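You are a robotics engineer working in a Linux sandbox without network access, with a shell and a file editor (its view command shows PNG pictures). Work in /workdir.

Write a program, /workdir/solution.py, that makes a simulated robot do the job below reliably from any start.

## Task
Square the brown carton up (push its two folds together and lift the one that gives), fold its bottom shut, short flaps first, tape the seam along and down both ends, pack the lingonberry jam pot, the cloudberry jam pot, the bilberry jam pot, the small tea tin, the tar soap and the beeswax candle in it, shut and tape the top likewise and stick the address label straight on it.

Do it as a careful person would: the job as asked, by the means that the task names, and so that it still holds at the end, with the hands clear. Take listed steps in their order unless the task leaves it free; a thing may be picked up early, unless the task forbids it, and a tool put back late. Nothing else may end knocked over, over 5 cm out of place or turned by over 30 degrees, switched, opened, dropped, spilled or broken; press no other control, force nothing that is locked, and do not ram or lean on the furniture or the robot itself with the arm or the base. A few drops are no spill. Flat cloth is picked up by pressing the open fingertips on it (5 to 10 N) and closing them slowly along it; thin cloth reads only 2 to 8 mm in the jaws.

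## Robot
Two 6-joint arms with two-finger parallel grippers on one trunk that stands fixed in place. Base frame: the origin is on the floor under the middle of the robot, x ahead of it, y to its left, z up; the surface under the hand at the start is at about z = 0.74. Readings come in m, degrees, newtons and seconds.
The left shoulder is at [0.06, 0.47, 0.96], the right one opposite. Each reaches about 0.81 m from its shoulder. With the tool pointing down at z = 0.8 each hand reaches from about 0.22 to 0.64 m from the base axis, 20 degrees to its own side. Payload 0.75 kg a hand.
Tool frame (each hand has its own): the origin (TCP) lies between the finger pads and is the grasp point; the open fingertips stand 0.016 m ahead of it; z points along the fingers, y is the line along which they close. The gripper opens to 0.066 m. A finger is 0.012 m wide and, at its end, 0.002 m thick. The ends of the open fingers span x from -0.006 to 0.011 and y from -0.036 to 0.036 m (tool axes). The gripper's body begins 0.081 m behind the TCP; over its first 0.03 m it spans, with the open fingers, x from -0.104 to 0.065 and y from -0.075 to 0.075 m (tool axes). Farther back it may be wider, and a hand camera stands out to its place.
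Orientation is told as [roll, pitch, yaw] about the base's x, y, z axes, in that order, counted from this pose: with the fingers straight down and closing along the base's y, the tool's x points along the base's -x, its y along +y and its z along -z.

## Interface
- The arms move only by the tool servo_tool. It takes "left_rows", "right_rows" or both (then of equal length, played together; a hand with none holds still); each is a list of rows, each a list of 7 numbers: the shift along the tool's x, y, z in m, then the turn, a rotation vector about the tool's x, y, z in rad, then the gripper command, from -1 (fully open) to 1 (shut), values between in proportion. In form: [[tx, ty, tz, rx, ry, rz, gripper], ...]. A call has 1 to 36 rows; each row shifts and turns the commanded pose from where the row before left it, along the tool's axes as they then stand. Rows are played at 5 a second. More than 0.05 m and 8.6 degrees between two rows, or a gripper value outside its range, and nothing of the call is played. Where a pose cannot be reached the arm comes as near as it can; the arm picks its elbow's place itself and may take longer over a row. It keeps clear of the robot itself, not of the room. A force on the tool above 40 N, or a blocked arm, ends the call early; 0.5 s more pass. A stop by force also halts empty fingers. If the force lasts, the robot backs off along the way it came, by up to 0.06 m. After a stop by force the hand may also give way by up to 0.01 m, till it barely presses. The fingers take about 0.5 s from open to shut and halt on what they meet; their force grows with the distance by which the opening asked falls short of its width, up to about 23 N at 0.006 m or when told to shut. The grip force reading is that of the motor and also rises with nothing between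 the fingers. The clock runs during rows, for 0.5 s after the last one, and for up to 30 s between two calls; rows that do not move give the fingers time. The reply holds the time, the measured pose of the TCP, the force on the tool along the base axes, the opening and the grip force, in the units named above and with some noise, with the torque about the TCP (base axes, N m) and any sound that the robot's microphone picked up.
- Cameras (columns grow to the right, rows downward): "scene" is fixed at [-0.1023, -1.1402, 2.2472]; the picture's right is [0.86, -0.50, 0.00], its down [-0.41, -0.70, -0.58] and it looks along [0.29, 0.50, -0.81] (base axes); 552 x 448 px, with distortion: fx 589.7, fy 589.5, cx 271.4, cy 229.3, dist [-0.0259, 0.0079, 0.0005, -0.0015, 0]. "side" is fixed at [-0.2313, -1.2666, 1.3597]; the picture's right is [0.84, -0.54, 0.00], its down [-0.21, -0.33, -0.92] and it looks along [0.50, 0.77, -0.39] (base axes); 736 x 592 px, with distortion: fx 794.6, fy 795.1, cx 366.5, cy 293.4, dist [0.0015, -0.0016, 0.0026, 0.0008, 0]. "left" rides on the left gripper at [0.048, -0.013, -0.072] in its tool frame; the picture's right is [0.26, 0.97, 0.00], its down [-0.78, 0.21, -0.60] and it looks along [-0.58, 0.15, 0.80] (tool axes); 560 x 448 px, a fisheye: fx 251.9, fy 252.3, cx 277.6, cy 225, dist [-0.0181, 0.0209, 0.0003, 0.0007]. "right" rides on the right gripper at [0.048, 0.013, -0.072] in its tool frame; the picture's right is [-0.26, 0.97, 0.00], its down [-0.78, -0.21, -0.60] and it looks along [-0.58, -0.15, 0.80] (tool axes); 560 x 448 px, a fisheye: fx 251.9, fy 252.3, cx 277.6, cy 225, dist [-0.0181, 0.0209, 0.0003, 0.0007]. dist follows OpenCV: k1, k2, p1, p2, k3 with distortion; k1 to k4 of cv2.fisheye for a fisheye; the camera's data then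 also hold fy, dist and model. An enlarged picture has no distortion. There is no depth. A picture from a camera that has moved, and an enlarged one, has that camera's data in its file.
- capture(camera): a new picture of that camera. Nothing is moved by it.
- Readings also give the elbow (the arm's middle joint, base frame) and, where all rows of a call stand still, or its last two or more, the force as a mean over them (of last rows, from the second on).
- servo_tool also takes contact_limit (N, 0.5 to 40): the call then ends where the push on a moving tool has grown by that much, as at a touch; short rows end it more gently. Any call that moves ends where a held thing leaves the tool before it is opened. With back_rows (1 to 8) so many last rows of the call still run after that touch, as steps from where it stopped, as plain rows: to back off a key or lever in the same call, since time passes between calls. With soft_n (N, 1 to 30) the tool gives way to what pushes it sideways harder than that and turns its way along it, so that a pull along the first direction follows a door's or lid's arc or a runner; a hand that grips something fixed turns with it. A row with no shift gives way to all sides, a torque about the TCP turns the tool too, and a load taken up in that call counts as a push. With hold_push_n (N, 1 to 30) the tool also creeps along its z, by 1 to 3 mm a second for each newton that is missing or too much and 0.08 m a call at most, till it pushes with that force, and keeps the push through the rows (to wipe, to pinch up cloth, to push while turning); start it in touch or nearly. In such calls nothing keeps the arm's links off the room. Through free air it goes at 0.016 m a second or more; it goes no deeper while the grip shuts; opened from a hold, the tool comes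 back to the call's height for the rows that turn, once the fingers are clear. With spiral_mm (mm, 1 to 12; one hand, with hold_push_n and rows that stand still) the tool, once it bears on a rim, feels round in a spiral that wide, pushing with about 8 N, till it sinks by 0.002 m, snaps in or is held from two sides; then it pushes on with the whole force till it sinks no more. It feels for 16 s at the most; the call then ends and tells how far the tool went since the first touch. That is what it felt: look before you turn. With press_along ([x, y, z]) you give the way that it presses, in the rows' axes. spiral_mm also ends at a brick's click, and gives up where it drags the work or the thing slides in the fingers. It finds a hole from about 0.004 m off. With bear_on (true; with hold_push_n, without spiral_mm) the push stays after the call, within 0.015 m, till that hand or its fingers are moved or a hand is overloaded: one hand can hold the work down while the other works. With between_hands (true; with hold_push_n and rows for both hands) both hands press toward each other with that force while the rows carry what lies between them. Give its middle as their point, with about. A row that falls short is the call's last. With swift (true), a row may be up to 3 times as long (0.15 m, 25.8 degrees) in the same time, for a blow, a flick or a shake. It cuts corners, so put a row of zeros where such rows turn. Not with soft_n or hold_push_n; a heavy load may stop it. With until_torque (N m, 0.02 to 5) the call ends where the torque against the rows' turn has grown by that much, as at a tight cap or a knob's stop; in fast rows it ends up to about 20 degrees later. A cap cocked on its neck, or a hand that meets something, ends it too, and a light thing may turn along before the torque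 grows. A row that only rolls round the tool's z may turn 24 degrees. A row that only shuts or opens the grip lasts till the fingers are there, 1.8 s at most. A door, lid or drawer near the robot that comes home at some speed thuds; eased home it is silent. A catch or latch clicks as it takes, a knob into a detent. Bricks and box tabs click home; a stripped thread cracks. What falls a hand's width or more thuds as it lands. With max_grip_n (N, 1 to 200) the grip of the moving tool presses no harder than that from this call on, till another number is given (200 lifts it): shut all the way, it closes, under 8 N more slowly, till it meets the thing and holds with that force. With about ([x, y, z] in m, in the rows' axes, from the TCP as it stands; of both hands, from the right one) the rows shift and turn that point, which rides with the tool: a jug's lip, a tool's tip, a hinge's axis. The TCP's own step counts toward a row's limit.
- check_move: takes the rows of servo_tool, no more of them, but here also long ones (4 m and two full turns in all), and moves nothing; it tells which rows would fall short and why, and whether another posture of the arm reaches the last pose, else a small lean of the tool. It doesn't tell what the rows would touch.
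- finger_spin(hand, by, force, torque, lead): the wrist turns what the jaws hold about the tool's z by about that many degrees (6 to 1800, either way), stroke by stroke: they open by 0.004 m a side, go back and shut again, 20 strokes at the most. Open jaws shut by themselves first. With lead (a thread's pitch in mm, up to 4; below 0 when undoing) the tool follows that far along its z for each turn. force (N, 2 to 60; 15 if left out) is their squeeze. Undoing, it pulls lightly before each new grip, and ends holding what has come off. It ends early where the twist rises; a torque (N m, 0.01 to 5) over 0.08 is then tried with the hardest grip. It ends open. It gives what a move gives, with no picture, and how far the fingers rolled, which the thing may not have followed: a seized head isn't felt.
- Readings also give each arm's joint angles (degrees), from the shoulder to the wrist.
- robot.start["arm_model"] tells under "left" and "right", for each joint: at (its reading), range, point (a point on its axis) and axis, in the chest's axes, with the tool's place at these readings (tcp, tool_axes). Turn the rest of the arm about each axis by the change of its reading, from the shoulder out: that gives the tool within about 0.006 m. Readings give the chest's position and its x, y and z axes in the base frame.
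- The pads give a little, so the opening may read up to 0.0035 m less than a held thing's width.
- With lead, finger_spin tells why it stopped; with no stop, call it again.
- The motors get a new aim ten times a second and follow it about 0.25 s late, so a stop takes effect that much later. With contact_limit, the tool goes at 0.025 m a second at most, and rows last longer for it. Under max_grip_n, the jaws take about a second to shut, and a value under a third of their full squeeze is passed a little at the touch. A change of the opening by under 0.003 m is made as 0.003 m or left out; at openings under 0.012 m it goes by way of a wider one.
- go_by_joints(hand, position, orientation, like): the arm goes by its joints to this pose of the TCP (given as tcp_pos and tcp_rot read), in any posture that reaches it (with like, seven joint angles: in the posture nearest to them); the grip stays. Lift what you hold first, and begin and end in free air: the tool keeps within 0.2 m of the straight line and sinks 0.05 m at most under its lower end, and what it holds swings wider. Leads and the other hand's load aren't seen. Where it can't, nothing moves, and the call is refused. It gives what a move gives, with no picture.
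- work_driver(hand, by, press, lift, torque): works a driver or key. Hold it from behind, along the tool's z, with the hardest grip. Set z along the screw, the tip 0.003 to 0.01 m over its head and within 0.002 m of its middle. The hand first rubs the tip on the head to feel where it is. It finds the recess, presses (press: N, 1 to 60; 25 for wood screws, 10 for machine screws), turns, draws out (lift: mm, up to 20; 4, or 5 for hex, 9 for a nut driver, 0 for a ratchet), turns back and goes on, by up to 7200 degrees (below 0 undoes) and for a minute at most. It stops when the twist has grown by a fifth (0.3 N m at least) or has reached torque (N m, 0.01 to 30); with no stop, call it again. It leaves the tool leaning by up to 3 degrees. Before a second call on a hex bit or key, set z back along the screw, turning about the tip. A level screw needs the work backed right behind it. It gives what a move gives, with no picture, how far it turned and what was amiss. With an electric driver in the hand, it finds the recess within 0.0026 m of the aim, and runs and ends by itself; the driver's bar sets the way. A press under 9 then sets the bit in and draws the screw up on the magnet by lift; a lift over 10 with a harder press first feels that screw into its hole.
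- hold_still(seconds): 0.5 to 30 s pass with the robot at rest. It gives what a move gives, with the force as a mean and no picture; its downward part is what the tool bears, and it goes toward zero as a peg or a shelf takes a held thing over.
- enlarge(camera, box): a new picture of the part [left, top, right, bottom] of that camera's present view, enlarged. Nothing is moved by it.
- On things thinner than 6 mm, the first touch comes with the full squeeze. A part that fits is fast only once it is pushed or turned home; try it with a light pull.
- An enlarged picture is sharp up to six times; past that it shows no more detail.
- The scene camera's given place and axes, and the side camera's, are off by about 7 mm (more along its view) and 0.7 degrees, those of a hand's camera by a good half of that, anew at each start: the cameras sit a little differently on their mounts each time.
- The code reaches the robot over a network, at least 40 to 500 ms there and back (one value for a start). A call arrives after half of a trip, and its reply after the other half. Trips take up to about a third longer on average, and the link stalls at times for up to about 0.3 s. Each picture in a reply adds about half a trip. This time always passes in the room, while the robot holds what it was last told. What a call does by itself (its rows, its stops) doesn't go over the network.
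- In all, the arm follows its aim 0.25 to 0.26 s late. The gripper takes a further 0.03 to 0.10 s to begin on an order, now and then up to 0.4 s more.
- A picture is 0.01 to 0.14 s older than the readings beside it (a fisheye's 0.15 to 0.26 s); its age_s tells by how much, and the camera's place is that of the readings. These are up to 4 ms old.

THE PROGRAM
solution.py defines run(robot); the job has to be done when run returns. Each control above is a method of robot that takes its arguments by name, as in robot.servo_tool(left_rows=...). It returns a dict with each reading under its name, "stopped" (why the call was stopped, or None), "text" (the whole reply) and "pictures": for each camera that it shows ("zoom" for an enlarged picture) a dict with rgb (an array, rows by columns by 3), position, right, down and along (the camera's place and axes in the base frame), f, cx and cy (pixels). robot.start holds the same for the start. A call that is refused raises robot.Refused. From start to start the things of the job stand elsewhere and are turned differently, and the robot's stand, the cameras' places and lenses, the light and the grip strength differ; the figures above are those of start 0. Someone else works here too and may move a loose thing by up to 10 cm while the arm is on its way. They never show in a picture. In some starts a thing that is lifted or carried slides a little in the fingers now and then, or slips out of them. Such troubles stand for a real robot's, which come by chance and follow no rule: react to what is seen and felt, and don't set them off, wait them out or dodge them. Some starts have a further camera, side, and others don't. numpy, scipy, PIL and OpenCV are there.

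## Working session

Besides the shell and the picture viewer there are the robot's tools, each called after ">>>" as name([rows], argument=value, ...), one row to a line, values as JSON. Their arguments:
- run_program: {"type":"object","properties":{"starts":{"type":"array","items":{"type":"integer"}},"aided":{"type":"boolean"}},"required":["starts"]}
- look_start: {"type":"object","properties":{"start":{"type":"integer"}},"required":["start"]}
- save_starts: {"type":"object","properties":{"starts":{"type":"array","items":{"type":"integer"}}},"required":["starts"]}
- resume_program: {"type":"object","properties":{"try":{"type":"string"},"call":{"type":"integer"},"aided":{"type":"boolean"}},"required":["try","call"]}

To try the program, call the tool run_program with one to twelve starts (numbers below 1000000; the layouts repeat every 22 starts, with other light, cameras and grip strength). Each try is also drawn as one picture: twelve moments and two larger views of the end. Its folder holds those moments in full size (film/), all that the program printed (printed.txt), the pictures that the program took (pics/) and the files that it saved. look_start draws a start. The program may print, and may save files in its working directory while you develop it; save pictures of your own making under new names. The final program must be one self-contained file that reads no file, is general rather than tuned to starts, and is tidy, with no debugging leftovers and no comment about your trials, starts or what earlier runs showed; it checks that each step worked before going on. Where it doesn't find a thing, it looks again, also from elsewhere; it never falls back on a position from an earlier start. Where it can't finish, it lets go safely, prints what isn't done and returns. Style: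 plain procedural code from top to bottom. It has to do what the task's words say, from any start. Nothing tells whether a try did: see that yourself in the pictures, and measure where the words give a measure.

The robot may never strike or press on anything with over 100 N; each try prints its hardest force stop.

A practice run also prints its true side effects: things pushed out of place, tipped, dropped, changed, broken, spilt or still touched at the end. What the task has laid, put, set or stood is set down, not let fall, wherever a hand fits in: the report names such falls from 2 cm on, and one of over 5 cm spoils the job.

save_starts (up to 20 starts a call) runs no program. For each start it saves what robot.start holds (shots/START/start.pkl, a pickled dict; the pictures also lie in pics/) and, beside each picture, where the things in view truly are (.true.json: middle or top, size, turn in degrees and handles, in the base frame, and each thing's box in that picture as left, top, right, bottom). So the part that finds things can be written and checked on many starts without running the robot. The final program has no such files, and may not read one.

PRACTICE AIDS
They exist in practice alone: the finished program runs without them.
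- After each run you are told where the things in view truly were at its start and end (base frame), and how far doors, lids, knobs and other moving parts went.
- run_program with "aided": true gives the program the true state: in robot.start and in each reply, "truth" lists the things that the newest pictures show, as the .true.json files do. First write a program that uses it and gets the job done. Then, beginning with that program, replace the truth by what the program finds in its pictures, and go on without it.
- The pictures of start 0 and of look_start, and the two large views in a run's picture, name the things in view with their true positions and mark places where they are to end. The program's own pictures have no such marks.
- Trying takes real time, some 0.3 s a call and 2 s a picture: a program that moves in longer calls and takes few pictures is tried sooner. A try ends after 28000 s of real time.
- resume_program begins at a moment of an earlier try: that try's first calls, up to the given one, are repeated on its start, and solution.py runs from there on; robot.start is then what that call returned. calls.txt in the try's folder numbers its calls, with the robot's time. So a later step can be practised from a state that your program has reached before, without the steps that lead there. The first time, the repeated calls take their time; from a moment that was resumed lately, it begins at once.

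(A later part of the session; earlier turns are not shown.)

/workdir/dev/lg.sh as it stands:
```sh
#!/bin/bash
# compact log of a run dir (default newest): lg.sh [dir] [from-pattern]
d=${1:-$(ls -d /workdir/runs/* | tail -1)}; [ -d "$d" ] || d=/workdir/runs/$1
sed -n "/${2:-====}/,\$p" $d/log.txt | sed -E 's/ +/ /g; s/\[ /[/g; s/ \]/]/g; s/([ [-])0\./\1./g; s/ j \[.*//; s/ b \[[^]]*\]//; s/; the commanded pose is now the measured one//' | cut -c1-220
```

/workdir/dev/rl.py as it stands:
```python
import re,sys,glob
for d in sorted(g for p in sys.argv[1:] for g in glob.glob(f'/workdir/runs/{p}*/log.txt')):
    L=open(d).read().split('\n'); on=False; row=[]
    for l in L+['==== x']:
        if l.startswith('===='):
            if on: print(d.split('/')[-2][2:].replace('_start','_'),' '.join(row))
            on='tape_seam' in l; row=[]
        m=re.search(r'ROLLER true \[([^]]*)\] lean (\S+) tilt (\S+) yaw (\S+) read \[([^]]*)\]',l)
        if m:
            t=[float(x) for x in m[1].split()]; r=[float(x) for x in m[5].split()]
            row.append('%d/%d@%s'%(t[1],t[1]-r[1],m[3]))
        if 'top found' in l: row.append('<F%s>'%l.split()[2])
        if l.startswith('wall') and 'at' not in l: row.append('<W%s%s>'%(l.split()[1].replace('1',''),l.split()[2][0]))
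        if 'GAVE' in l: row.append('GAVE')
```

>>> run_program(starts=[78,68,70,80,81,82,83,84,85,86], aided=true)

```text
start 78: the program ran to its end; ended at 1896 s after 1034 calls; force stops 0; side effects: none; picture: runs/100_start78/film.png
truly, at the start (base frame, m): brown carton middle [0.496, -0.14, 0.742], turned -109.0 degrees; lingonberry jam pot middle [0.539, 0.046, 0.771], turned 123.0 degrees; brown carton inside top [0.456, -0.126, 0.818], turned -109.0 degrees; cloudberry jam pot middle [0.525, 0.288, 0.771], turned 69.0 degrees; bilberry jam pot middle [0.454, 0.052, 0.771], turned -130.0 degrees; small tea tin middle [0.648, 0.26, 0.774], turned -132.0 degrees; tar soap middle [0.534, 0.144, 0.753], turned 32.0 degrees; beeswax candle middle [0.381, 0.239, 0.769], turned 56.0 degrees; address label middle [0.655, 0.13, 0.815], turned -90.0 degrees; brown carton left bottom flap middle [0.428, -0.085, 0.748], turned to 0.0 degrees (shut 90.0, open 0.0); brown carton front bottom flap middle [0.415, -0.112, 0.742], turned to 0.0 degrees (shut 90.0, open 0.0); brown carton left wall middle [0.506, -0.112, 0.748], turned to 2.0 degrees (shut 90.0, open 0.0); brown carton back bottom flap middle [0.365, -0.253, 0.751], turned to 0.0 degrees (shut 90.0, open 0.0); brown carton back wall middle [0.447, -0.282, 0.751], turned to 178.0 degrees (shut 90.0, open 0.0); brown carton right bottom flap middle [0.359, -0.283, 0.744], turned to -0.0 degrees (shut 90.0, open 0.0); brown carton left top flap middle [0.584, -0.139, 0.748], turned to 0.0 degrees (shut 90.0, open 0.0)
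truly, at the end (base frame, m): brown carton middle [0.418, -0.173, 0.79], turned 0.0 degrees; lingonberry jam pot middle [0.481, -0.278, 0.779], turned -25.0 degrees; brown carton inside top [0.417, -0.25, 0.748], turned 0.0 degrees; cloudberry jam pot middle [0.349, -0.282, 0.779], turned -96.0 degrees; bilberry jam pot middle [0.486, -0.215, 0.779], turned 20.0 degrees; small tea tin middle [0.349, -0.214, 0.781], turned -90.0 degrees; tar soap middle [0.447, 0.339, 0.762], turned -77.0 degrees; beeswax candle middle [0.399, 0.257, 0.769], turned 71.0 degrees; address label middle [0.655, 0.13, 0.815], turned -90.0 degrees; brown carton back top flap middle [0.423, -0.325, 0.876], turned to 1.6 degrees (shut 90.0, open 0.0); brown carton left top flap middle [0.314, -0.249, 0.872], turned to 0.0 degrees (shut 90.0, open 0.0); brown carton back wall middle [0.423, -0.327, 0.79], turned to 92.6 degrees (shut 90.0, open 0.0); brown carton right top flap middle [0.528, -0.25, 0.872], turned to -0.1 degrees (shut 90.0, open 0.0); brown carton left wall middle [0.314, -0.249, 0.79], turned to 87.4 degrees (shut 90.0, open 0.0); brown carton front top flap middle [0.418, -0.173, 0.876], turned to -0.1 degrees (shut 90.0, open 0.0); red tape gun middle [0.546, -0.564, 0.769], turned 36.0 degrees
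truly, parts that move: brown carton left bottom flap turns from 90 (shut) to 0 (open) degrees: 0 at the start, 0 to 107.5 on the way, 89.8 at the end; brown carton front bottom flap turns from 90 (shut) to 0 (open) degrees: 0 at the start, -1.4 to 90.3 on the way, 90.1 at the end; brown carton left wall turns from 90 (shut) to 0 (open) degrees: 2 at the start, 2 to 101.4 on the way, 87.4 at the end; brown carton back bottom flap turns from 90 (shut) to 0 (open) degrees: 0 at the start, -6.2 to 90.3 on the way, 90.1 at the end; brown carton back wall turns from 90 (shut) to 0 (open) degrees: 178 at the start, 45 to 178 on the way, 92.6 at the end; brown carton right bottom flap turns from 90 (shut) to 0 (open) degrees: -0 at the start, -0.1 to 108.5 on the way, 89.8 at the end; brown carton left top flap turns from 90 (shut) to 0 (open) degrees: 0 at the start, 0 to 0 on the way, 0 at the end; brown carton right wall turns from 90 (shut) to 0 (open) degrees: 2 at the start, 2 to 135 on the way, 87.4 at the end
GAVE UP pack the tar soap is not packed

start 68: the program ran to its end; ended at 1731 s after 902 calls; force stops 1, the hardest at 40 N; side effects: none; picture: runs/100_start68/film.png
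truly, at the start (base frame, m): brown carton middle [0.341, -0.328, 0.742], turned -5.0 degrees; lingonberry jam pot middle [0.535, -0.13, 0.771], turned -99.0 degrees; brown carton inside top [0.337, -0.37, 0.818], turned -5.0 degrees; cloudberry jam pot middle [0.344, -0.113, 0.771], turned -146.0 degrees; bilberry jam pot middle [0.382, -0.026, 0.771], turned -110.0 degrees; small tea tin middle [0.3, 0.042, 0.774], turned 50.0 degrees; tar soap middle [0.398, 0.157, 0.753], turned 53.0 degrees; beeswax candle middle [0.415, 0.076, 0.769], turned -7.0 degrees; address label middle [0.51, -0.022, 0.815], turned -89.0 degrees; brown carton left wall middle [0.311, -0.325, 0.748], turned to 2.0 degrees (shut 90.0, open 0.0); label feeder middle [0.536, -0.021, 0.777], turned -89.0 degrees; brown carton left top flap middle [0.317, -0.243, 0.748], turned to 0.0 degrees (shut 90.0, open 0.0); brown carton front top flap middle [0.348, -0.242, 0.742], turned to 0.0 degrees (shut 90.0, open 0.0); brown carton left bottom flap middle [0.304, -0.408, 0.748], turned to 0.0 degrees (shut 90.0, open 0.0); brown carton front bottom flap middle [0.334, -0.414, 0.742], turned to 0.0 degrees (shut 90.0, open 0.0); brown carton back wall middle [0.49, -0.34, 0.751], turned to 178.0 degrees (shut 90.0, open 0.0)
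truly, at the end (base frame, m): brown carton middle [0.349, -0.192, 0.79], turned -2.0 degrees; lingonberry jam pot middle [0.414, -0.302, 0.779], turned 49.0 degrees; brown carton inside top [0.347, -0.268, 0.748], turned -2.0 degrees; cloudberry jam pot middle [0.282, -0.297, 0.779], turned -43.0 degrees; bilberry jam pot middle [0.417, -0.241, 0.779], turned 79.0 degrees; small tea tin middle [0.275, -0.226, 0.781], turned -156.0 degrees; tar soap middle [0.349, -0.232, 0.756], turned 88.0 degrees; beeswax candle middle [0.349, -0.304, 0.772], turned -103.0 degrees; address label middle [0.363, -0.267, 0.84], turned -91.0 degrees; brown carton back top flap middle [0.353, -0.307, 0.838], turned to 90.3 degrees (shut 90.0, open 0.0); brown carton back wall middle [0.352, -0.345, 0.79], turned to 92.5 degrees (shut 90.0, open 0.0); brown carton right top flap middle [0.419, -0.272, 0.834], turned to 89.9 degrees (shut 90.0, open 0.0); brown carton left top flap middle [0.282, -0.265, 0.834], turned to 89.9 degrees (shut 90.0, open 0.0); brown carton front top flap middle [0.348, -0.23, 0.838], turned to 90.2 degrees (shut 90.0, open 0.0); red tape gun middle [0.427, -0.617, 0.769], turned 14.0 degrees; brown carton right wall middle [0.457, -0.271, 0.79], turned to 87.5 degrees (shut 90.0, open 0.0)
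truly, parts that move: brown carton left wall turns from 90 (shut) to 0 (open) degrees: 2 at the start, 2 to 102.5 on the way, 87.5 at the end; brown carton left top flap turns from 90 (shut) to 0 (open) degrees: 0 at the start, 0 to 106.9 on the way, 89.9 at the end; brown carton front top flap turns from 90 (shut) to 0 (open) degrees: 0 at the start, -8.7 to 90.3 on the way, 90.2 at the end; brown carton left bottom flap turns from 90 (shut) to 0 (open) degrees: 0 at the start, 0 to 109.2 on the way, 89.7 at the end; brown carton front bottom flap turns from 90 (shut) to 0 (open) degrees: 0 at the start, -2.5 to 90.3 on the way, 90 at the end; brown carton back wall turns from 90 (shut) to 0 (open) degrees: 178 at the start, 45 to 178 on the way, 92.5 at the end; brown carton back bottom flap turns from 90 (shut) to 0 (open) degrees: 0 at the start, -5.3 to 90.3 on the way, 90 at the end; brown carton right bottom flap turns from 90 (shut) to 0 (open) degrees: -0 at the start, -0.1 to 111.6 on the way, 89.7 at the end

start 70: the program ran to its end; ended at 1523 s after 789 calls; force stops 2, the hardest at 40 N; side effects: none; picture: runs/100_start70/film.png
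truly, at the start (base frame, m): brown carton middle [0.429, -0.24, 0.742], turned -86.0 degrees; lingonberry jam pot middle [0.429, 0.048, 0.771], turned 14.0 degrees; brown carton inside top [0.387, -0.243, 0.818], turned -86.0 degrees; cloudberry jam pot middle [0.343, 0.161, 0.771], turned -66.0 degrees; bilberry jam pot middle [0.479, 0.16, 0.771], turned 138.0 degrees; small tea tin middle [0.445, 0.278, 0.774], turned 19.0 degrees; tar soap middle [0.314, 0.086, 0.753], turned -7.0 degrees; beeswax candle middle [0.415, -0.06, 0.769], turned -37.0 degrees; address label middle [0.545, 0.032, 0.815], turned -110.0 degrees; brown carton left wall middle [0.427, -0.21, 0.748], turned to 2.0 degrees (shut 90.0, open 0.0); brown carton left bottom flap middle [0.345, -0.215, 0.748], turned to 0.0 degrees (shut 90.0, open 0.0); brown carton front bottom flap middle [0.343, -0.245, 0.742], turned to 0.0 degrees (shut 90.0, open 0.0); brown carton back wall middle [0.439, -0.39, 0.751], turned to 178.0 degrees (shut 90.0, open 0.0); brown carton back bottom flap middle [0.353, -0.395, 0.751], turned to 0.0 degrees (shut 90.0, open 0.0); brown carton left top flap middle [0.509, -0.205, 0.748], turned to 0.0 degrees (shut 90.0, open 0.0); brown carton front top flap middle [0.515, -0.234, 0.742], turned to 0.0 degrees (shut 90.0, open 0.0)
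truly, at the end (base frame, m): brown carton middle [0.362, -0.042, 0.79], turned -6.0 degrees; lingonberry jam pot middle [0.416, -0.162, 0.779], turned -22.0 degrees; brown carton inside top [0.354, -0.118, 0.748], turned -6.0 degrees; cloudberry jam pot middle [0.281, -0.146, 0.779], turned 94.0 degrees; bilberry jam pot middle [0.425, -0.097, 0.779], turned 163.0 degrees; small tea tin middle [0.284, -0.074, 0.781], turned 84.0 degrees; tar soap middle [0.356, -0.087, 0.756], turned 84.0 degrees; beeswax candle middle [0.35, -0.15, 0.772], turned 16.0 degrees; address label middle [0.358, -0.115, 0.84], turned -95.0 degrees; red tape gun middle [0.488, -0.612, 0.769], turned 9.0 degrees; brown carton back top flap middle [0.357, -0.157, 0.838], turned to 90.3 degrees (shut 90.0, open 0.0); brown carton back wall middle [0.353, -0.195, 0.79], turned to 92.5 degrees (shut 90.0, open 0.0); brown carton right top flap middle [0.426, -0.127, 0.834], turned to 90.0 degrees (shut 90.0, open 0.0); brown carton left top flap middle [0.289, -0.11, 0.834], turned to 90.0 degrees (shut 90.0, open 0.0); brown carton back bottom flap middle [0.357, -0.157, 0.742], turned to 90.0 degrees (shut 90.0, open 0.0); brown carton right wall middle [0.464, -0.13, 0.79], turned to 87.5 degrees (shut 90.0, open 0.0)
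truly, parts that move: brown carton left wall turns from 90 (shut) to 0 (open) degrees: 2 at the start, 2 to 97.4 on the way, 87.5 at the end; brown carton left bottom flap turns from 90 (shut) to 0 (open) degrees: 0 at the start, 0 to 106.7 on the way, 89.7 at the end; brown carton front bottom flap turns from 90 (shut) to 0 (open) degrees: 0 at the start, -2.1 to 90.3 on the way, 90 at the end; brown carton back wall turns from 90 (shut) to 0 (open) degrees: 178 at the start, 48 to 178 on the way, 92.5 at the end; brown carton back bottom flap turns from 90 (shut) to 0 (open) degrees: 0 at the start, -6.2 to 90.3 on the way, 90 at the end; brown carton left top flap turns from 90 (shut) to 0 (open) degrees: 0 at the start, 0 to 107.5 on the way, 90 at the end; brown carton front top flap turns from 90 (shut) to 0 (open) degrees: 0 at the start, -7.6 to 90.3 on the way, 90.2 at the end; brown carton right bottom flap turns from 90 (shut) to 0 (open) degrees: -0 at the start, -0 to 109.9 on the way, 89.7 at the end

start 80: the program ran to its end; ended at 1601 s after 738 calls; force stops 2, the hardest at 46 N; side effects: none; picture: runs/100_start80/film.png
truly, at the start (base frame, m): lingonberry jam pot middle [0.463, 0.011, 0.771], turned -120.0 degrees; brown carton inside top [0.45, -0.179, 0.818], turned -90.0 degrees; cloudberry jam pot middle [0.335, 0.017, 0.771], turned -67.0 degrees; bilberry jam pot middle [0.496, 0.105, 0.771], turned -87.0 degrees; small tea tin middle [0.567, -0.004, 0.774], turned 1.0 degrees; tar soap middle [0.554, 0.266, 0.753], turned -61.0 degrees; beeswax candle middle [0.388, 0.128, 0.769], turned 46.0 degrees; address label middle [0.616, 0.113, 0.815], turned -100.0 degrees; brown carton left bottom flap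 middle [0.41, -0.148, 0.748], turned to 0.0 degrees (shut 90.0, open 0.0); brown carton front bottom flap middle [0.406, -0.178, 0.742], turned to 0.0 degrees (shut 90.0, open 0.0); brown carton left wall middle [0.493, -0.149, 0.748], turned to 2.0 degrees (shut 90.0, open 0.0); brown carton back bottom flap middle [0.405, -0.328, 0.751], turned to 0.0 degrees (shut 90.0, open 0.0); brown carton right bottom flap middle [0.409, -0.359, 0.744], turned to -0.0 degrees (shut 90.0, open 0.0)
truly, at the end (base frame, m): brown carton middle [0.386, -0.031, 0.79], turned -7.0 degrees; lingonberry jam pot middle [0.442, -0.151, 0.779], turned -159.0 degrees; brown carton inside top [0.377, -0.107, 0.748], turned -7.0 degrees; cloudberry jam pot middle [0.306, -0.134, 0.779], turned 146.0 degrees; bilberry jam pot middle [0.447, -0.084, 0.779], turned -17.0 degrees; small tea tin middle [0.303, -0.065, 0.781], turned -113.0 degrees; tar soap middle [0.378, -0.075, 0.756], turned -97.0 degrees; beeswax candle middle [0.374, -0.141, 0.772], turned -10.0 degrees; address label middle [0.383, -0.103, 0.84], turned -96.0 degrees; red tape gun middle [0.501, -0.596, 0.769], turned 19.0 degrees; brown carton back wall middle [0.375, -0.184, 0.79], turned to 92.5 degrees (shut 90.0, open 0.0); brown carton back top flap middle [0.379, -0.146, 0.838], turned to 90.3 degrees (shut 90.0, open 0.0); brown carton right top flap middle [0.449, -0.117, 0.834], turned to 90.0 degrees (shut 90.0, open 0.0); brown carton left top flap middle [0.312, -0.098, 0.834], turned to 90.0 degrees (shut 90.0, open 0.0); brown carton front top flap middle [0.382, -0.069, 0.838], turned to 90.2 degrees (shut 90.0, open 0.0)
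truly, parts that move: brown carton left bottom flap turns from 90 (shut) to 0 (open) degrees: 0 at the start, 0 to 108.8 on the way, 89.7 at the end; brown carton front bottom flap turns from 90 (shut) to 0 (open) degrees: 0 at the start, -1.4 to 90.3 on the way, 90 at the end; brown carton left wall turns from 90 (shut) to 0 (open) degrees: 2 at the start, 2 to 102.3 on the way, 87.5 at the end; brown carton back bottom flap turns from 90 (shut) to 0 (open) degrees: 0 at the start, -4.7 to 90.3 on the way, 90 at the end; brown carton right bottom flap turns from 90 (shut) to 0 (open) degrees: -0 at the start, -0 to 110.2 on the way, 89.7 at the end; brown carton right wall turns from 90 (shut) to 0 (open) degrees: 2 at the start, 2 to 135 on the way, 87.5 at the end; brown carton back wall turns from 90 (shut) to 0 (open) degrees: 178 at the start, 45 to 178 on the way, 92.5 at the end; brown carton right top flap turns from 90 (shut) to 0 (open) degrees: -0 at the start, -0.1 to 106.5 on the way, 90 at the end

start 81: the program ran to its end; ended at 1809 s after 921 calls; force stops 0; side effects: none; picture: runs/100_start81/film.png
truly, at the start (base frame, m): brown carton middle [0.46, -0.398, 0.742], turned -76.0 degrees; lingonberry jam pot middle [0.336, 0.102, 0.771], turned -24.0 degrees; brown carton inside top [0.419, -0.408, 0.818], turned -76.0 degrees; cloudberry jam pot middle [0.353, -0.197, 0.771], turned 112.0 degrees; bilberry jam pot middle [0.471, -0.104, 0.771], turned 124.0 degrees; small tea tin middle [0.298, -0.278, 0.774], turned 174.0 degrees; tar soap middle [0.531, 0.018, 0.753], turned -58.0 degrees; beeswax candle middle [0.339, -0.005, 0.769], turned -132.0 degrees; address label middle [0.65, -0.121, 0.815], turned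 -102.0 degrees; brown carton left bottom flap middle [0.373, -0.388, 0.748], turned to 0.0 degrees (shut 90.0, open 0.0); brown carton front bottom flap middle [0.376, -0.418, 0.742], turned to 0.0 degrees (shut 90.0, open 0.0); brown carton back bottom flap middle [0.412, -0.564, 0.751], turned to 0.0 degrees (shut 90.0, open 0.0); brown carton left wall middle [0.453, -0.369, 0.748], turned to 2.0 degrees (shut 90.0, open 0.0); brown carton right bottom flap middle [0.423, -0.593, 0.744], turned to -0.0 degrees (shut 90.0, open 0.0); brown carton back wall middle [0.496, -0.544, 0.751], turned to 178.0 degrees (shut 90.0, open 0.0); brown carton left top flap middle [0.533, -0.349, 0.748], turned to 0.0 degrees (shut 90.0, open 0.0)
truly, at the end (base frame, m): brown carton middle [0.361, -0.186, 0.79], turned 1.0 degrees; lingonberry jam pot middle [0.433, -0.3, 0.779], turned -141.0 degrees; brown carton inside top [0.362, -0.263, 0.748], turned 1.0 degrees; cloudberry jam pot middle [0.293, -0.293, 0.779], turned 43.0 degrees; bilberry jam pot middle [0.431, -0.229, 0.779], turned -68.0 degrees; small tea tin middle [0.288, -0.229, 0.781], turned -5.0 degrees; tar soap middle [0.363, -0.228, 0.756], turned 90.0 degrees; beeswax candle middle [0.364, -0.294, 0.772], turned -62.0 degrees; address label middle [0.367, -0.264, 0.84], turned -90.0 degrees; brown carton back top flap middle [0.369, -0.301, 0.838], turned to 90.2 degrees (shut 90.0, open 0.0); brown carton back wall middle [0.369, -0.339, 0.79], turned to 92.5 degrees (shut 90.0, open 0.0); brown carton left top flap middle [0.296, -0.262, 0.834], turned to 89.9 degrees (shut 90.0, open 0.0); brown carton right top flap middle [0.434, -0.263, 0.834], turned to 89.9 degrees (shut 90.0, open 0.0); brown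 carton front top flap middle [0.361, -0.224, 0.838], turned to 90.3 degrees (shut 90.0, open 0.0); brown carton left wall middle [0.258, -0.264, 0.79], turned to 87.5 degrees (shut 90.0, open 0.0); brown carton back bottom flap middle [0.369, -0.301, 0.742], turned to 90.0 degrees (shut 90.0, open 0.0)
truly, parts that move: brown carton left bottom flap turns from 90 (shut) to 0 (open) degrees: 0 at the start, 0 to 106.5 on the way, 89.7 at the end; brown carton front bottom flap turns from 90 (shut) to 0 (open) degrees: 0 at the start, -1.2 to 90.3 on the way, 90 at the end; brown carton back bottom flap turns from 90 (shut) to 0 (open) degrees: 0 at the start, -5.4 to 90.3 on the way, 90 at the end; brown carton left wall turns from 90 (shut) to 0 (open) degrees: 2 at the start, 2 to 135 on the way, 87.5 at the end; brown carton right bottom flap turns from 90 (shut) to 0 (open) degrees: -0 at the start, -0 to 109.9 on the way, 89.7 at the end; brown carton back wall turns from 90 (shut) to 0 (open) degrees: 178 at the start, 45 to 178 on the way, 92.5 at the end; brown carton left top flap turns from 90 (shut) to 0 (open) degrees: 0 at the start, 0 to 107.1 on the way, 89.9 at the end; brown carton back top flap turns from 90 (shut) to 0 (open) degrees: 0 at the start, -6.4 to 90.3 on the way, 90.2 at the end

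start 82: the program ran to its end; ended at 1457 s after 852 calls; force stops 0; side effects: none; picture: runs/100_start82/film.png
truly, at the start (base frame, m): brown carton middle [0.506, -0.279, 0.742], turned -82.0 degrees; lingonberry jam pot middle [0.635, -0.071, 0.771], turned -163.0 degrees; brown carton inside top [0.464, -0.285, 0.818], turned -82.0 degrees; cloudberry jam pot middle [0.554, 0.18, 0.771], turned -22.0 degrees; bilberry jam pot middle [0.41, 0.236, 0.771], turned 92.0 degrees; small tea tin middle [0.388, -0.095, 0.774], turned -105.0 degrees; tar soap middle [0.426, 0.106, 0.753], turned 177.0 degrees; beeswax candle middle [0.508, 0.078, 0.769], turned 49.0 degrees; address label middle [0.626, 0.045, 0.815], turned -81.0 degrees; brown carton left bottom flap middle [0.42, -0.26, 0.748], turned to 0.0 degrees (shut 90.0, open 0.0); brown carton front bottom flap middle [0.42, -0.291, 0.742], turned to 0.0 degrees (shut 90.0, open 0.0); brown carton back bottom flap middle [0.441, -0.439, 0.751], turned to 0.0 degrees (shut 90.0, open 0.0); brown carton left wall middle [0.501, -0.249, 0.748], turned to 2.0 degrees (shut 90.0, open 0.0); brown carton back wall middle [0.526, -0.427, 0.751], turned to 178.0 degrees (shut 90.0, open 0.0); brown carton right bottom flap middle [0.449, -0.469, 0.744], turned to -0.0 degrees (shut 90.0, open 0.0); brown carton right wall middle [0.53, -0.457, 0.744], turned to 2.0 degrees (shut 90.0, open 0.0)
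truly, at the end (base frame, m): brown carton middle [0.412, -0.031, 0.79], turned -11.0 degrees; lingonberry jam pot middle [0.461, -0.154, 0.779], turned -35.0 degrees; brown carton inside top [0.397, -0.106, 0.748], turned -11.0 degrees; cloudberry jam pot middle [0.318, -0.126, 0.779], turned 163.0 degrees; bilberry jam pot middle [0.473, -0.087, 0.779], turned 179.0 degrees; small tea tin middle [0.33, -0.059, 0.781], turned -179.0 degrees; tar soap middle [0.403, -0.069, 0.756], turned 79.0 degrees; beeswax candle middle [0.392, -0.137, 0.772], turned 68.0 degrees; address label middle [0.396, -0.111, 0.84], turned -102.0 degrees; brown carton back wall middle [0.388, -0.183, 0.79], turned to 92.5 degrees (shut 90.0, open 0.0); brown carton back top flap middle [0.396, -0.145, 0.838], turned to 90.3 degrees (shut 90.0, open 0.0); red tape gun middle [0.574, -0.644, 0.769], turned 15.0 degrees; brown carton right top flap middle [0.467, -0.122, 0.834], turned to 90.0 degrees (shut 90.0, open 0.0); brown carton left top flap middle [0.333, -0.092, 0.834], turned to 90.0 degrees (shut 90.0, open 0.0); brown carton front top flap middle [0.405, -0.069, 0.838], turned to 90.3 degrees (shut 90.0, open 0.0)
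truly, parts that move: brown carton left bottom flap turns from 90 (shut) to 0 (open) degrees: 0 at the start, 0 to 104 on the way, 89.7 at the end; brown carton front bottom flap turns from 90 (shut) to 0 (open) degrees: 0 at the start, -1.3 to 90.3 on the way, 90 at the end; brown carton back bottom flap turns from 90 (shut) to 0 (open) degrees: 0 at the start, -6.2 to 90.3 on the way, 90 at the end; brown carton left wall turns from 90 (shut) to 0 (open) degrees: 2 at the start, 2 to 99.6 on the way, 87.5 at the end; brown carton back wall turns from 90 (shut) to 0 (open) degrees: 178 at the start, 45 to 178 on the way, 92.5 at the end; brown carton right bottom flap turns from 90 (shut) to 0 (open) degrees: -0 at the start, -0 to 109.4 on the way, 89.7 at the end; brown carton right wall turns from 90 (shut) to 0 (open) degrees: 2 at the start, 2 to 135 on the way, 87.5 at the end; brown carton back top flap turns from 90 (shut) to 0 (open) degrees: 0 at the start, -3.3 to 90.3 on the way, 90.3 at the end

start 83: the program ran to its end; ended at 1576 s after 737 calls; force stops 0; side effects: none; picture: runs/100_start83/film.png
truly, at the start (base frame, m): brown carton middle [0.408, -0.238, 0.742], turned -103.0 degrees; lingonberry jam pot middle [0.369, -0.001, 0.771], turned 155.0 degrees; brown carton inside top [0.367, -0.228, 0.818], turned -103.0 degrees; cloudberry jam pot middle [0.551, -0.059, 0.771], turned 153.0 degrees; bilberry jam pot middle [0.425, 0.15, 0.771], turned 55.0 degrees; small tea tin middle [0.273, 0.005, 0.774], turned -134.0 degrees; tar soap middle [0.459, 0.043, 0.753], turned 137.0 degrees; beeswax candle middle [0.427, 0.239, 0.769], turned -97.0 degrees; address label middle [0.565, 0.067, 0.815], turned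 -75.0 degrees; brown carton back top flap middle [0.457, -0.403, 0.751], turned to 0.0 degrees (shut 90.0, open 0.0); brown carton right top flap middle [0.447, -0.432, 0.744], turned to -0.0 degrees (shut 90.0, open 0.0); brown carton back wall middle [0.373, -0.383, 0.751], turned to 178.0 degrees (shut 90.0, open 0.0); brown carton front top flap middle [0.492, -0.257, 0.742], turned to 0.0 degrees (shut 90.0, open 0.0); brown carton left top flap middle [0.495, -0.227, 0.748], turned to 0.0 degrees (shut 90.0, open 0.0); brown carton right wall middle [0.366, -0.413, 0.744], turned to 2.0 degrees (shut 90.0, open 0.0); brown carton left wall middle [0.414, -0.208, 0.748], turned to 2.0 degrees (shut 90.0, open 0.0)
truly, at the end (base frame, m): brown carton middle [0.384, -0.034, 0.79], turned -6.0 degrees; lingonberry jam pot middle [0.442, -0.152, 0.779], turned 163.0 degrees; brown carton inside top [0.375, -0.11, 0.748], turned -6.0 degrees; cloudberry jam pot middle [0.303, -0.136, 0.779], turned 88.0 degrees; bilberry jam pot middle [0.451, -0.087, 0.779], turned 78.0 degrees; small tea tin middle [0.307, -0.069, 0.781], turned 54.0 degrees; tar soap middle [0.381, -0.075, 0.756], turned -97.0 degrees; beeswax candle middle [0.373, -0.147, 0.772], turned 136.0 degrees; address label middle [0.379, -0.108, 0.84], turned -93.0 degrees; red tape gun middle [0.492, -0.645, 0.769], turned -11.0 degrees; brown carton back top flap middle [0.377, -0.15, 0.838], turned to 90.3 degrees (shut 90.0, open 0.0); brown carton back wall middle [0.373, -0.187, 0.79], turned to 92.5 degrees (shut 90.0, open 0.0); brown carton right top flap middle [0.446, -0.12, 0.834], turned to 90.0 degrees (shut 90.0, open 0.0); brown carton left top flap middle [0.31, -0.102, 0.834],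 turned to 90.0 degrees (shut 90.0, open 0.0); label feeder middle [0.589, 0.074, 0.777], turned -76.0 degrees; brown carton back bottom flap middle [0.377, -0.15, 0.742], turned to 90.0 degrees (shut 90.0, open 0.0)
truly, parts that move: brown carton back top flap turns from 90 (shut) to 0 (open) degrees: 0 at the start, -5.9 to 90.3 on the way, 90.3 at the end; brown carton right top flap turns from 90 (shut) to 0 (open) degrees: -0 at the start, -0 to 106.1 on the way, 90 at the end; brown carton back wall turns from 90 (shut) to 0 (open) degrees: 178 at the start, 45 to 178 on the way, 92.5 at the end; brown carton front top flap turns from 90 (shut) to 0 (open) degrees: 0 at the start, -7.5 to 90.3 on the way, 90.2 at the end; brown carton left top flap turns from 90 (shut) to 0 (open) degrees: 0 at the start, 0 to 106.8 on the way, 90 at the end; brown carton right wall turns from 90 (shut) to 0 (open) degrees: 2 at the start, 2 to 135 on the way, 87.5 at the end; brown carton left wall turns from 90 (shut) to 0 (open) degrees: 2 at the start, 2 to 101.9 on the way, 87.5 at the end; brown carton right bottom flap turns from 90 (shut) to 0 (open) degrees: -0 at the start, -0 to 109.4 on the way, 89.7 at the end

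start 84: the program ran to its end; ended at 281 s after 141 calls; force stops 0; side effects: none; picture: runs/100_start84/film.png
truly, at the start (base frame, m): brown carton middle [0.5, -0.125, 0.742], turned -90.0 degrees; lingonberry jam pot middle [0.42, 0.288, 0.771], turned 4.0 degrees; brown carton inside top [0.458, -0.125, 0.818], turned -90.0 degrees; cloudberry jam pot middle [0.563, 0.017, 0.771], turned -25.0 degrees; bilberry jam pot middle [0.456, 0.163, 0.771], turned 16.0 degrees; small tea tin middle [0.453, 0.034, 0.774], turned 106.0 degrees; tar soap middle [0.547, 0.107, 0.753], turned 64.0 degrees; beeswax candle middle [0.331, 0.109, 0.769], turned 136.0 degrees; address label middle [0.655, 0.13, 0.815], turned -90.0 degrees; brown carton left bottom flap middle [0.418, -0.095, 0.748], turned to 0.0 degrees (shut 90.0, open 0.0); brown carton front bottom flap middle [0.414, -0.125, 0.742], turned to 0.0 degrees (shut 90.0, open 0.0); brown carton back bottom flap middle [0.414, -0.275, 0.751], turned to 0.0 degrees (shut 90.0, open 0.0); brown carton left wall middle [0.5, -0.095, 0.748], turned to 2.0 degrees (shut 90.0, open 0.0); brown carton right bottom flap middle [0.417, -0.305, 0.744], turned to -0.0 degrees (shut 90.0, open 0.0); brown carton back wall middle [0.5, -0.275, 0.751], turned to 178.0 degrees (shut 90.0, open 0.0); brown carton right wall middle [0.5, -0.305, 0.744], turned to 2.0 degrees (shut 90.0, open 0.0)
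truly, at the end (base frame, m): brown carton middle [0.5, -0.125, 0.742], turned -90.0 degrees; lingonberry jam pot middle [0.42, 0.288, 0.771], turned 4.0 degrees; brown carton inside top [0.458, -0.125, 0.818], turned -90.0 degrees; cloudberry jam pot middle [0.563, 0.017, 0.771], turned -25.0 degrees; bilberry jam pot middle [0.528, 0.295, 0.771], turned 31.0 degrees; small tea tin middle [0.453, 0.034, 0.774], turned 106.0 degrees; tar soap middle [0.573, 0.371, 0.762], turned 45.0 degrees; beeswax candle middle [0.447, -0.662, 0.769], turned 136.0 degrees; address label middle [0.655, 0.13, 0.815], turned -90.0 degrees; red tape gun middle [0.524, -0.536, 0.769], turned 10.0 degrees; brown carton right bottom flap middle [0.417, -0.305, 0.744], turned to -0.0 degrees (shut 90.0, open 0.0); brown carton back bottom flap middle [0.414, -0.275, 0.751], turned to 0.0 degrees (shut 90.0, open 0.0); brown carton right wall middle [0.5, -0.305, 0.744], turned to 2.0 degrees (shut 90.0, open 0.0); brown carton back wall middle [0.5, -0.275, 0.751], turned to 178.0 degrees (shut 90.0, open 0.0); brown carton right top flap middle [0.582, -0.305, 0.744], turned to -0.0 degrees (shut 90.0, open 0.0); brown carton back top flap middle [0.586, -0.275, 0.751], turned to 0.0 degrees (shut 90.0, open 0.0)
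truly, parts that move: brown carton left bottom flap turns from 90 (shut) to 0 (open) degrees: 0 at the start, 0 to 0 on the way, 0 at the end; brown carton front bottom flap turns from 90 (shut) to 0 (open) degrees: 0 at the start, 0 to 0 on the way, 0 at the end; brown carton back bottom flap turns from 90 (shut) to 0 (open) degrees: 0 at the start, 0 to 0 on the way, 0 at the end; brown carton left wall turns from 90 (shut) to 0 (open) degrees: 2 at the start, 2 to 2 on the way, 2 at the end; brown carton right bottom flap turns from 90 (shut) to 0 (open) degrees: -0 at the start, -0 to -0 on the way, -0 at the end; brown carton back wall turns from 90 (shut) to 0 (open) degrees: 178 at the start, 178 to 178 on the way, 178 at the end; brown carton right wall turns from 90 (shut) to 0 (open) degrees: 2 at the start, 2 to 2 on the way, 2 at the end; brown carton right top flap turns from 90 (shut) to 0 (open) degrees: -0 at the start, -0 to -0 on the way, -0 at the end
GAVE UP clear_work_area the left arm finds no way

start 85: the program ran to its end; ended at 1393 s after 752 calls; force stops 1, the hardest at 40 N; side effects: none; picture: runs/100_start85/film.png
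truly, at the start (base frame, m): brown carton middle [0.529, -0.319, 0.742], turned -105.0 degrees; lingonberry jam pot middle [0.477, -0.13, 0.771], turned -88.0 degrees; brown carton inside top [0.489, -0.308, 0.818], turned -105.0 degrees; cloudberry jam pot middle [0.302, 0.094, 0.771], turned -23.0 degrees; bilberry jam pot middle [0.36, -0.067, 0.771], turned -125.0 degrees; small tea tin middle [0.446, 0.027, 0.774], turned 123.0 degrees; tar soap middle [0.271, -0.003, 0.753], turned 175.0 degrees; beeswax candle middle [0.581, 0.095, 0.769], turned 163.0 degrees; address label middle [0.573, -0.021, 0.815], turned -95.0 degrees; brown carton left bottom flap middle [0.458, -0.268, 0.748], turned to 0.0 degrees (shut 90.0, open 0.0); brown carton front bottom flap middle [0.446, -0.296, 0.742], turned to 0.0 degrees (shut 90.0, open 0.0); brown carton left wall middle [0.537, -0.29, 0.748], turned to 2.0 degrees (shut 90.0, open 0.0); brown carton back bottom flap middle [0.407, -0.441, 0.751], turned to 0.0 degrees (shut 90.0, open 0.0); brown carton right bottom flap middle [0.403, -0.471, 0.744], turned to -0.0 degrees (shut 90.0, open 0.0); brown carton back wall middle [0.49, -0.464, 0.751], turned to 178.0 degrees (shut 90.0, open 0.0); label feeder middle [0.599, -0.023, 0.777], turned -95.0 degrees
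truly, at the end (base frame, m): brown carton middle [0.388, -0.036, 0.79], turned -7.0 degrees; lingonberry jam pot middle [0.441, -0.154, 0.779], turned 110.0 degrees; cloudberry jam pot middle [0.307, -0.133, 0.779], turned 19.0 degrees; bilberry jam pot middle [0.451, -0.086, 0.779], turned 55.0 degrees; small tea tin middle [0.309, -0.066, 0.781], turned -52.0 degrees; tar soap middle [0.386, -0.077, 0.756], turned -98.0 degrees; beeswax candle middle [0.372, -0.144, 0.772], turned 19.0 degrees; address label middle [0.376, -0.111, 0.84], turned -98.0 degrees; brown carton back top flap middle [0.379, -0.151, 0.838], turned to 90.3 degrees (shut 90.0, open 0.0); brown carton back wall middle [0.374, -0.189, 0.79], turned to 92.5 degrees (shut 90.0, open 0.0); red tape gun middle [0.489, -0.716, 0.769], turned 16.0 degrees; brown carton right top flap middle [0.449, -0.123, 0.834], turned to 90.0 degrees (shut 90.0, open 0.0); brown carton left top flap middle [0.313, -0.102, 0.834], turned to 90.0 degrees (shut 90.0, open 0.0); brown carton back bottom flap middle [0.379, -0.151, 0.742], turned to 90.0 degrees (shut 90.0, open 0.0); brown carton front top flap middle [0.383, -0.074, 0.838], turned to 90.3 degrees (shut 90.0, open 0.0)
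truly, parts that move: brown carton left bottom flap turns from 90 (shut) to 0 (open) degrees: 0 at the start, 0 to 106.4 on the way, 89.7 at the end; brown carton front bottom flap turns from 90 (shut) to 0 (open) degrees: 0 at the start, -2.4 to 90.3 on the way, 90 at the end; brown carton left wall turns from 90 (shut) to 0 (open) degrees: 2 at the start, 2 to 97.5 on the way, 87.5 at the end; brown carton back bottom flap turns from 90 (shut) to 0 (open) degrees: 0 at the start, -6 to 90.3 on the way, 90 at the end; brown carton right bottom flap turns from 90 (shut) to 0 (open) degrees: -0 at the start, -0 to 108.8 on the way, 89.7 at the end; brown carton back wall turns from 90 (shut) to 0 (open) degrees: 178 at the start, 46.9 to 178 on the way, 92.5 at the end; brown carton right wall turns from 90 (shut) to 0 (open) degrees: 2 at the start, 2 to 133.1 on the way, 87.5 at the end; brown carton back top flap turns from 90 (shut) to 0 (open) degrees: 0 at the start, -6.3 to 90.3 on the way, 90.3 at the end

start 86: the program ran to its end; ended at 1340 s after 745 calls; force stops 1, the hardest at 40 N; side effects: none; picture: runs/100_start86/film.png
truly, at the start (base frame, m): brown carton middle [0.413, -0.228, 0.742], turned -119.0 degrees; lingonberry jam pot middle [0.332, 0.113, 0.771], turned 7.0 degrees; brown carton inside top [0.377, -0.208, 0.818], turned -119.0 degrees; cloudberry jam pot middle [0.425, 0.057, 0.771], turned -114.0 degrees; bilberry jam pot middle [0.546, 0.125, 0.771], turned 156.0 degrees; small tea tin middle [0.304, 0.026, 0.774], turned -72.0 degrees; tar soap middle [0.426, 0.151, 0.753], turned 68.0 degrees; beeswax candle middle [0.438, -0.053, 0.769], turned -155.0 degrees; address label middle [0.558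, -0.015, 0.815], turned -73.0 degrees; brown carton left bottom flap middle [0.356, -0.162, 0.748], turned to 0.0 degrees (shut 90.0, open 0.0); brown carton front bottom flap middle [0.338, -0.186, 0.742], turned to 0.0 degrees (shut 90.0, open 0.0); brown carton left wall middle [0.428, -0.202, 0.748], turned to 2.0 degrees (shut 90.0, open 0.0); brown carton back bottom flap middle [0.265, -0.317, 0.751], turned to 0.0 degrees (shut 90.0, open 0.0); brown carton back wall middle [0.34, -0.359, 0.751], turned to 178.0 degrees (shut 90.0, open 0.0); brown carton left top flap middle [0.5, -0.242, 0.748], turned to 0.0 degrees (shut 90.0, open 0.0); brown carton front top flap middle [0.489, -0.27, 0.742], turned to 0.0 degrees (shut 90.0, open 0.0)
truly, at the end (base frame, m): brown carton middle [0.352, -0.189, 0.79], turned 1.0 degrees; lingonberry jam pot middle [0.425, -0.298, 0.779], turned -135.0 degrees; brown carton inside top [0.354, -0.265, 0.748], turned 1.0 degrees; cloudberry jam pot middle [0.281, -0.299, 0.779], turned 81.0 degrees; bilberry jam pot middle [0.423, -0.231, 0.779], turned -156.0 degrees; small tea tin middle [0.282, -0.233, 0.781], turned -58.0 degrees; tar soap middle [0.355, -0.236, 0.756], turned 91.0 degrees; beeswax candle middle [0.36, -0.298, 0.772], turned -127.0 degrees; address label middle [0.357, -0.262, 0.84], turned -90.0 degrees; brown carton back top flap middle [0.361, -0.304, 0.838], turned to 90.3 degrees (shut 90.0, open 0.0); brown carton back wall middle [0.361, -0.342, 0.79], turned to 92.5 degrees (shut 90.0, open 0.0); brown carton right top flap middle [0.426, -0.266, 0.834], turned to 90.0 degrees (shut 90.0, open 0.0); brown carton left top flap middle [0.288, -0.265, 0.834], turned to 90.0 degrees (shut 90.0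, open 0.0); brown carton front top flap middle [0.353, -0.227, 0.838], turned to 90.3 degrees (shut 90.0, open 0.0); brown carton left wall middle [0.25, -0.267, 0.79], turned to 87.5 degrees (shut 90.0, open 0.0); brown carton right wall middle [0.464, -0.264, 0.79], turned to 87.5 degrees (shut 90.0, open 0.0)
truly, parts that move: brown carton left bottom flap turns from 90 (shut) to 0 (open) degrees: 0 at the start, 0 to 107.9 on the way, 89.7 at the end; brown carton front bottom flap turns from 90 (shut) to 0 (open) degrees: 0 at the start, -1.3 to 90.3 on the way, 90 at the end; brown carton left wall turns from 90 (shut) to 0 (open) degrees: 2 at the start, 2 to 99.6 on the way, 87.5 at the end; brown carton back bottom flap turns from 90 (shut) to 0 (open) degrees: 0 at the start, -5.4 to 90.3 on the way, 90 at the end; brown carton back wall turns from 90 (shut) to 0 (open) degrees: 178 at the start, 46.1 to 178 on the way, 92.5 at the end; brown carton left top flap turns from 90 (shut) to 0 (open) degrees: 0 at the start, 0 to 106.6 on the way, 90 at the end; brown carton front top flap turns from 90 (shut) to 0 (open) degrees: 0 at the start, -7.1 to 90.3 on the way, 90.3 at the end; brown carton right top flap turns from 90 (shut) to 0 (open) degrees: -0 at the start, -0 to 104.9 on the way, 90 at the end
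```

```bash
cd /workdir; python3 dev/rl.py 100; bash dev/lg.sh 100_start84 '==== *clear' | tail -60 | cut -c1-170
```

```text
0_68 4/-5@98 0/-6@97 -3/-7@97 <WT> 9/-6@99 <F0> 10/-3@100 3/-2@99 1/-3@98 20/3@87 16/-2@90 7/-6@90 <W-T>
0_68 5/-2@100 2/-5@99 <WT> 10/-7@100 <F0> 12/-6@101 4/-3@100 2/-5@99 18/-2@87 9/-13@90 <W-T>
0_70 11/3@100 5/0@99 <WT> 12/1@100 <F0> 10/0@100 9/2@100 7/2@99 25/8@87 26/8@90 12/6@91 <W-T>
0_70 5/-4@100 -2/-6@99 <WT> 5/-7@100 <F0> 7/-5@101 0/-5@100 -2/-6@100 11/-6@87 4/-13@90 <W-T>
0_78 -16/-24@91 -16/-20@92 -40/-8@96 -38/-8@96 <WF> 30/-9@95 26/-9@95 11/-6@96 <WT> 16/-4@97 <F0> 13/-6@97 11/-5@96 13/-4@96 26/-3@86 30/-1@87 13/7@87 <W-T>
0_80 5/-5@99 0/-3@99 <WT> 9/-3@100 <F0> 7/-4@100 3/-2@100 0/-4@99 17/0@87 14/-4@89 <W-T>
0_80 3/-4@99 1/-3@99 <WT> 10/-7@100 <F0> 9/-7@100 -1/-5@99 -1/-5@99 12/-4@86 10/-9@88 <W-T>
0_81 9/0@100 4/1@100 <WT> 12/1@101 <F0> 9/0@101 4/1@100 6/3@100 24/8@88 20/4@90 7/3@91 <W-T>
0_81 -73/-78@76 -74/-81@76 -96/-65@81 -88/-61@83 <WF> -23/-62@82 -17/-55@84 -50/-54@85 -17/-23@94 <WF> 47/-22@94 44/-21@94 11/-23@94 <WT> 21/-19@96 <F1> 15/-11@98 8/-13@97 -2/-38@90 31/-33@92 <F3> 6/-23@94 26/-23@94 <F2> -1/-22@94 7/-38@91 <F0> -2/-39@90 3/-33@90 36/-13@79 28/-23@85 2/-32@86 <W-T>
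0_82 -19/-27@91 -23/-27@91 -47/-16@95 -45/-16@95 <WF> 27/-15@95 20/-20@93 10/-20@93 <WT> 21/-16@95 <F1> 13/-16@95 8/-18@94 6/-19@93 18/-15@84 21/-18@86 8/-12@86 <W-T>
0_82 -24/-31@91 -24/-31@91 -43/-13@97 -41/-12@97 <WF> 29/-11@97 24/-15@96 11/-12@97 <WT> 18/-14@97 <F1> 13/-13@98 4/-14@96 4/-14@96 17/-13@85 9/-21@86 <W-T>
0_83 10/1@100 6/-1@99 4/-1@99 <WT> 13/0@100 <F0> 11/-1@100 4/0@99 7/1@99 30/10@87 26/7@91 15/8@92 <W-T>
0_83 7/-3@100 -1/-8@98 -2/-5@99 <WT> 8/-8@100 <F0> 10/-4@101 -3/-7@99 -3/-6@99 8/-8@86 3/-15@90 <W-T>
0_85 21/13@102 13/8@101 14/9@102 <WT> 23/10@103 <F2> 13/11@104 8/13@103 11/16@103 22/15@90 28/19@92 14/17@92 <W-T>
0_85 -2/-10@98 -5/-11@98 <WT> 5/-14@99 <F0> 6/-11@100 -2/-9@99 -2/-9@99 11/-11@87 8/-14@89 <W-T>
0_86 7/-1@99 4/0@99 <WT> 5/-4@99 <F0> 6/-2@100 4/-1@100 8/3@100 21/3@87 21/1@90 8/0@92 <W-T>
0_86 10/2@100 7/2@100 <WT> 12/-2@100 <F0> 11/-2@100 3/-3@99 5/1@99 16/-2@87 7/-10@90 <W-T>
 good tar soap [.544 .108 63.697] .91
 ERR find_good tar -3,+1,-.3 cpu 0
[61] t120 pick_up:1151 l p [.542 .114 .801] e [0 4 -6] [0 1 1] F [1 0 4] gap 66
[62] t122 pick_up:1153 l p [.548 .107 .772] e [4 -1 5] [-1 -1 1] F [4 -3 8] gap 66
[63] t124 pick_up:1154 l p [.543 .106 .764] e [-1 -2 -2] [0 0 0] F [-8 5 4] gap 26
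[64] t126 carry:1164 l p [.541 .108 .877] e [-6 0 -14] [2 2 -1] F [2 -1 -5] gap 26
[65] t130 carry:1166 l p [.567 .366 .801] e [0 -1 18] [-1 -1 0] F [1 -1 3] gap 25
[66] t132 shift_good:1186 l p [.567 .366 .767] e [0 -1 4] [-1 -1 0] F [0 0 6] gap 25
[67] t134 back_off:1131 l p [.567 .366 .764] e [-1 -1 1] [-1 0 0] F [-5 1 1] gap 66
[68] t135 back_off:1132 l p [.562 .367 .837] e [-5 -1 -16] [0 2 0] F [4 0 -6] gap 66
 good tar soap [.581 .372 44.799] .44
 ERR find_good tar -5,-3,+0.0 TILT 90 cpu 0
[70] t137 back_off:1134 l p [.565 .367 .917] e [-2 -1 -16] [0 1 0] F [2 0 -5] gap 66
[71] t139 T look_round:858 l p [.343 .278 1.042] e [3 -2 -8] [1 1 0] F [8 -5 0] gap 66
[73] t141 T look_round:858 l p [.416 .182 1.042] e [-4 2 -8] [1 1 0] F [-6 6 -2] gap 66
[75] t143 T look_round:858 l p [.299 .041 1.043] e [-1 1 -7] [1 0 0] F [-7 13 -5] gap 66
[77] t146 T look_round:858 l p [.441 .199 1.035] e [1 -1 -15] [1 2 0] F [11 -4 2] gap 66
[79] t148 T look_round:858 l p [.396 .002 1.041] e [-4 2 -9] [1 1 0] F [-8 9 -3] gap 66
[81] t150 T park:1122 l p [.362 .317 1.052] e [2 -3 -8] [1 1 0] F [8 -4 1] gap 66
[82] t151 T look_round:858 r p [.338 -.798 1.044] e [-2 2 -6] [1 1 0] F [-6 8 -4] gap 66
[84] t153 T look_round:858 r p [.42 -.622 1.04] e [0 -2 -10] [1 2 0] F [9 -4 3] gap 66
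[86] t155 T look_round:858 r p [.343 -.5 1.045] e [3 0 -5] [0 1 0] F [7 -2 2] gap 66
[88] t158 T look_round:858 r p [.418 -.451 1.045] e [-2 -1 -5] [0 1 0] F [-8 -4 -4] gap 66
[90] t160 T look_round:858 r p [.451 -.381 1.041] e [1 -1 -9] [0 2 0] F [8 4 3] gap 66
[92] t162 T look_round:858 r p [.418 -.272 1.043] e [-2 -2 -7] [0 1 0] F [-6 -5 -4] gap 66
[94] t163 T look_round:858 r p [.3 -.172 1.044] e [0 -2 -6] [-1 0 0] F [-5 -7 -5] gap 66
[96] t166 T look_round:858 r p [.42 -.25 1.039] e [0 0 -11] [-1 2 0] F [7 3 0] gap 66
[98] t168 T park:1122 r p [.363 -.468 1.054] e [3 2 -6] [0 1 1] F [8 2 2] gap 66
 supports {'tar so': .48, 'lingon': .91, 'cloudb': .94, 'bilber': .9, 'small ': .97, 'beeswa': .87}
[99] t180 T look_at:903 l p [.476 .385 .991] e [-1 -1 -3] [0 1 0] F [1 1 3] gap 66
[101] t182 T park:1122 l p [.36 .32 1.048] e [0 0 -12] [1 1 0] F [2 -1 -5] gap 66
 supports {'tar so': .49, 'lingon': .92, 'cloudb': .95, 'bilber': .9, 'small ': .97, 'beeswa': .86}
[102] t191 T look_round:858 l p [.37 .349 1.042] e [0 -1 -8] [1 2 0] F [8 -4 2] gap 66
[104] t193 T look_round:858 l p [.445 .252 1.042] e [-5 2 -8] [1 2 0] F [-7 5 -2] gap 66
[106] t195 T look_round:858 l p [.328 .111 1.043] e [-2 1 -7] [1 0 -1] F [-8 8 -5] gap 66
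[108] t198 T look_round:858 l p [.471 .271 1.036] e [1 1 -14] [1 2 0] F [10 -2 1] gap 66
[110] t200 T look_round:858 l p [.427 .071 1.041] e [-3 1 -9] [1 1 0] F [-8 7 -3] gap 66
[112] t202 T park:1122 l p [.362 .317 1.052] e [2 -3 -8] [0 1 0] F [7 -5 2] gap 66
[113] t203 T look_round:858 r p [.368 -.729 1.044] e [-2 1 -6] [1 1 0] F [-6 5 -4] gap 66
[115] t205 T look_round:858 r p [.451 -.551 1.039] e [1 -1 -11] [0 2 0] F [9 -2 3] gap 66
[117] t207 T look_round:858 r p [.372 -.43 1.043] e [2 0 -7] [0 1 0] F [8 1 2] gap 66
[119] t209 T look_round:858 r p [.448 -.381 1.044] e [-2 -1 -6] [0 1 0] F [-8 -4 -4] gap 66
[121] t212 T look_round:858 r p [.481 -.311 1.038] e [1 -1 -12] [-1 2 -1] F [8 5 2] gap 66
[123] t213 T look_round:858 r p [.449 -.202 1.042] e [-1 -2 -8] [-1 1 0] F [-7 -6 -5] gap 66
[125] t215 T look_round:858 r p [.329 -.101 1.043] e [-1 -1 -7] [-1 0 0] F [-6 -10 -6] gap 66
[127] t218 T look_round:858 r p [.45 -.18 1.035] e [0 0 -15] [-1 2 0] F [11 6 3] gap 66
[129] t220 T park:1122 r p [.363 -.469 1.054] e [3 1 -6] [0 1 0] F [7 0 2] gap 66
 supports {'tar so': .48, 'lingon': .92, 'cloudb': .95, 'bilber': .92, 'small ': .98, 'beeswa': .88}
[130] t247 T look_at:903 l p [.476 .385 .992] e [-1 0 -2] [0 1 0] F [0 0 4] gap 66
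[132] t249 T park:1122 l p [.36 .321 1.048] e [0 1 -12] [1 2 0] F [1 -2 -4] gap 66
 supports {'tar so': .49, 'lingon': .93, 'cloudb': .96, 'bilber': .92, 'small ': .98, 'beeswa': .88}
[133] t274 T look_round:858 l p [.309 .212 1.065] e [-1 2 -5] [0 1 0] F [-4 5 -4] gap 66
[135] t276 T look_round:858 l p [.388 .112 1.062] e [-2 2 -8] [1 1 0] F [-6 9 -3] gap 66
 LOW EASE (travel) -12 left look_round:858
[137] go_by_joints REFUSED it found no way there; nothing moved
[140] go_by_joints REFUSED it found no way there; nothing moved
 ERR find_goods ling +2,+2 | clou +2,-0 | bilb +3,+2 | smal +1,+0 | bees +1,+2 cpu 73
GAVE UP the left arm finds no way
[141] t281 T park:1122 l p [.361 .319 1.052] e [1 -1 -8] [1 1 0] F [9 -4 3] gap 66
==== end 141 t281 23:11:34
```

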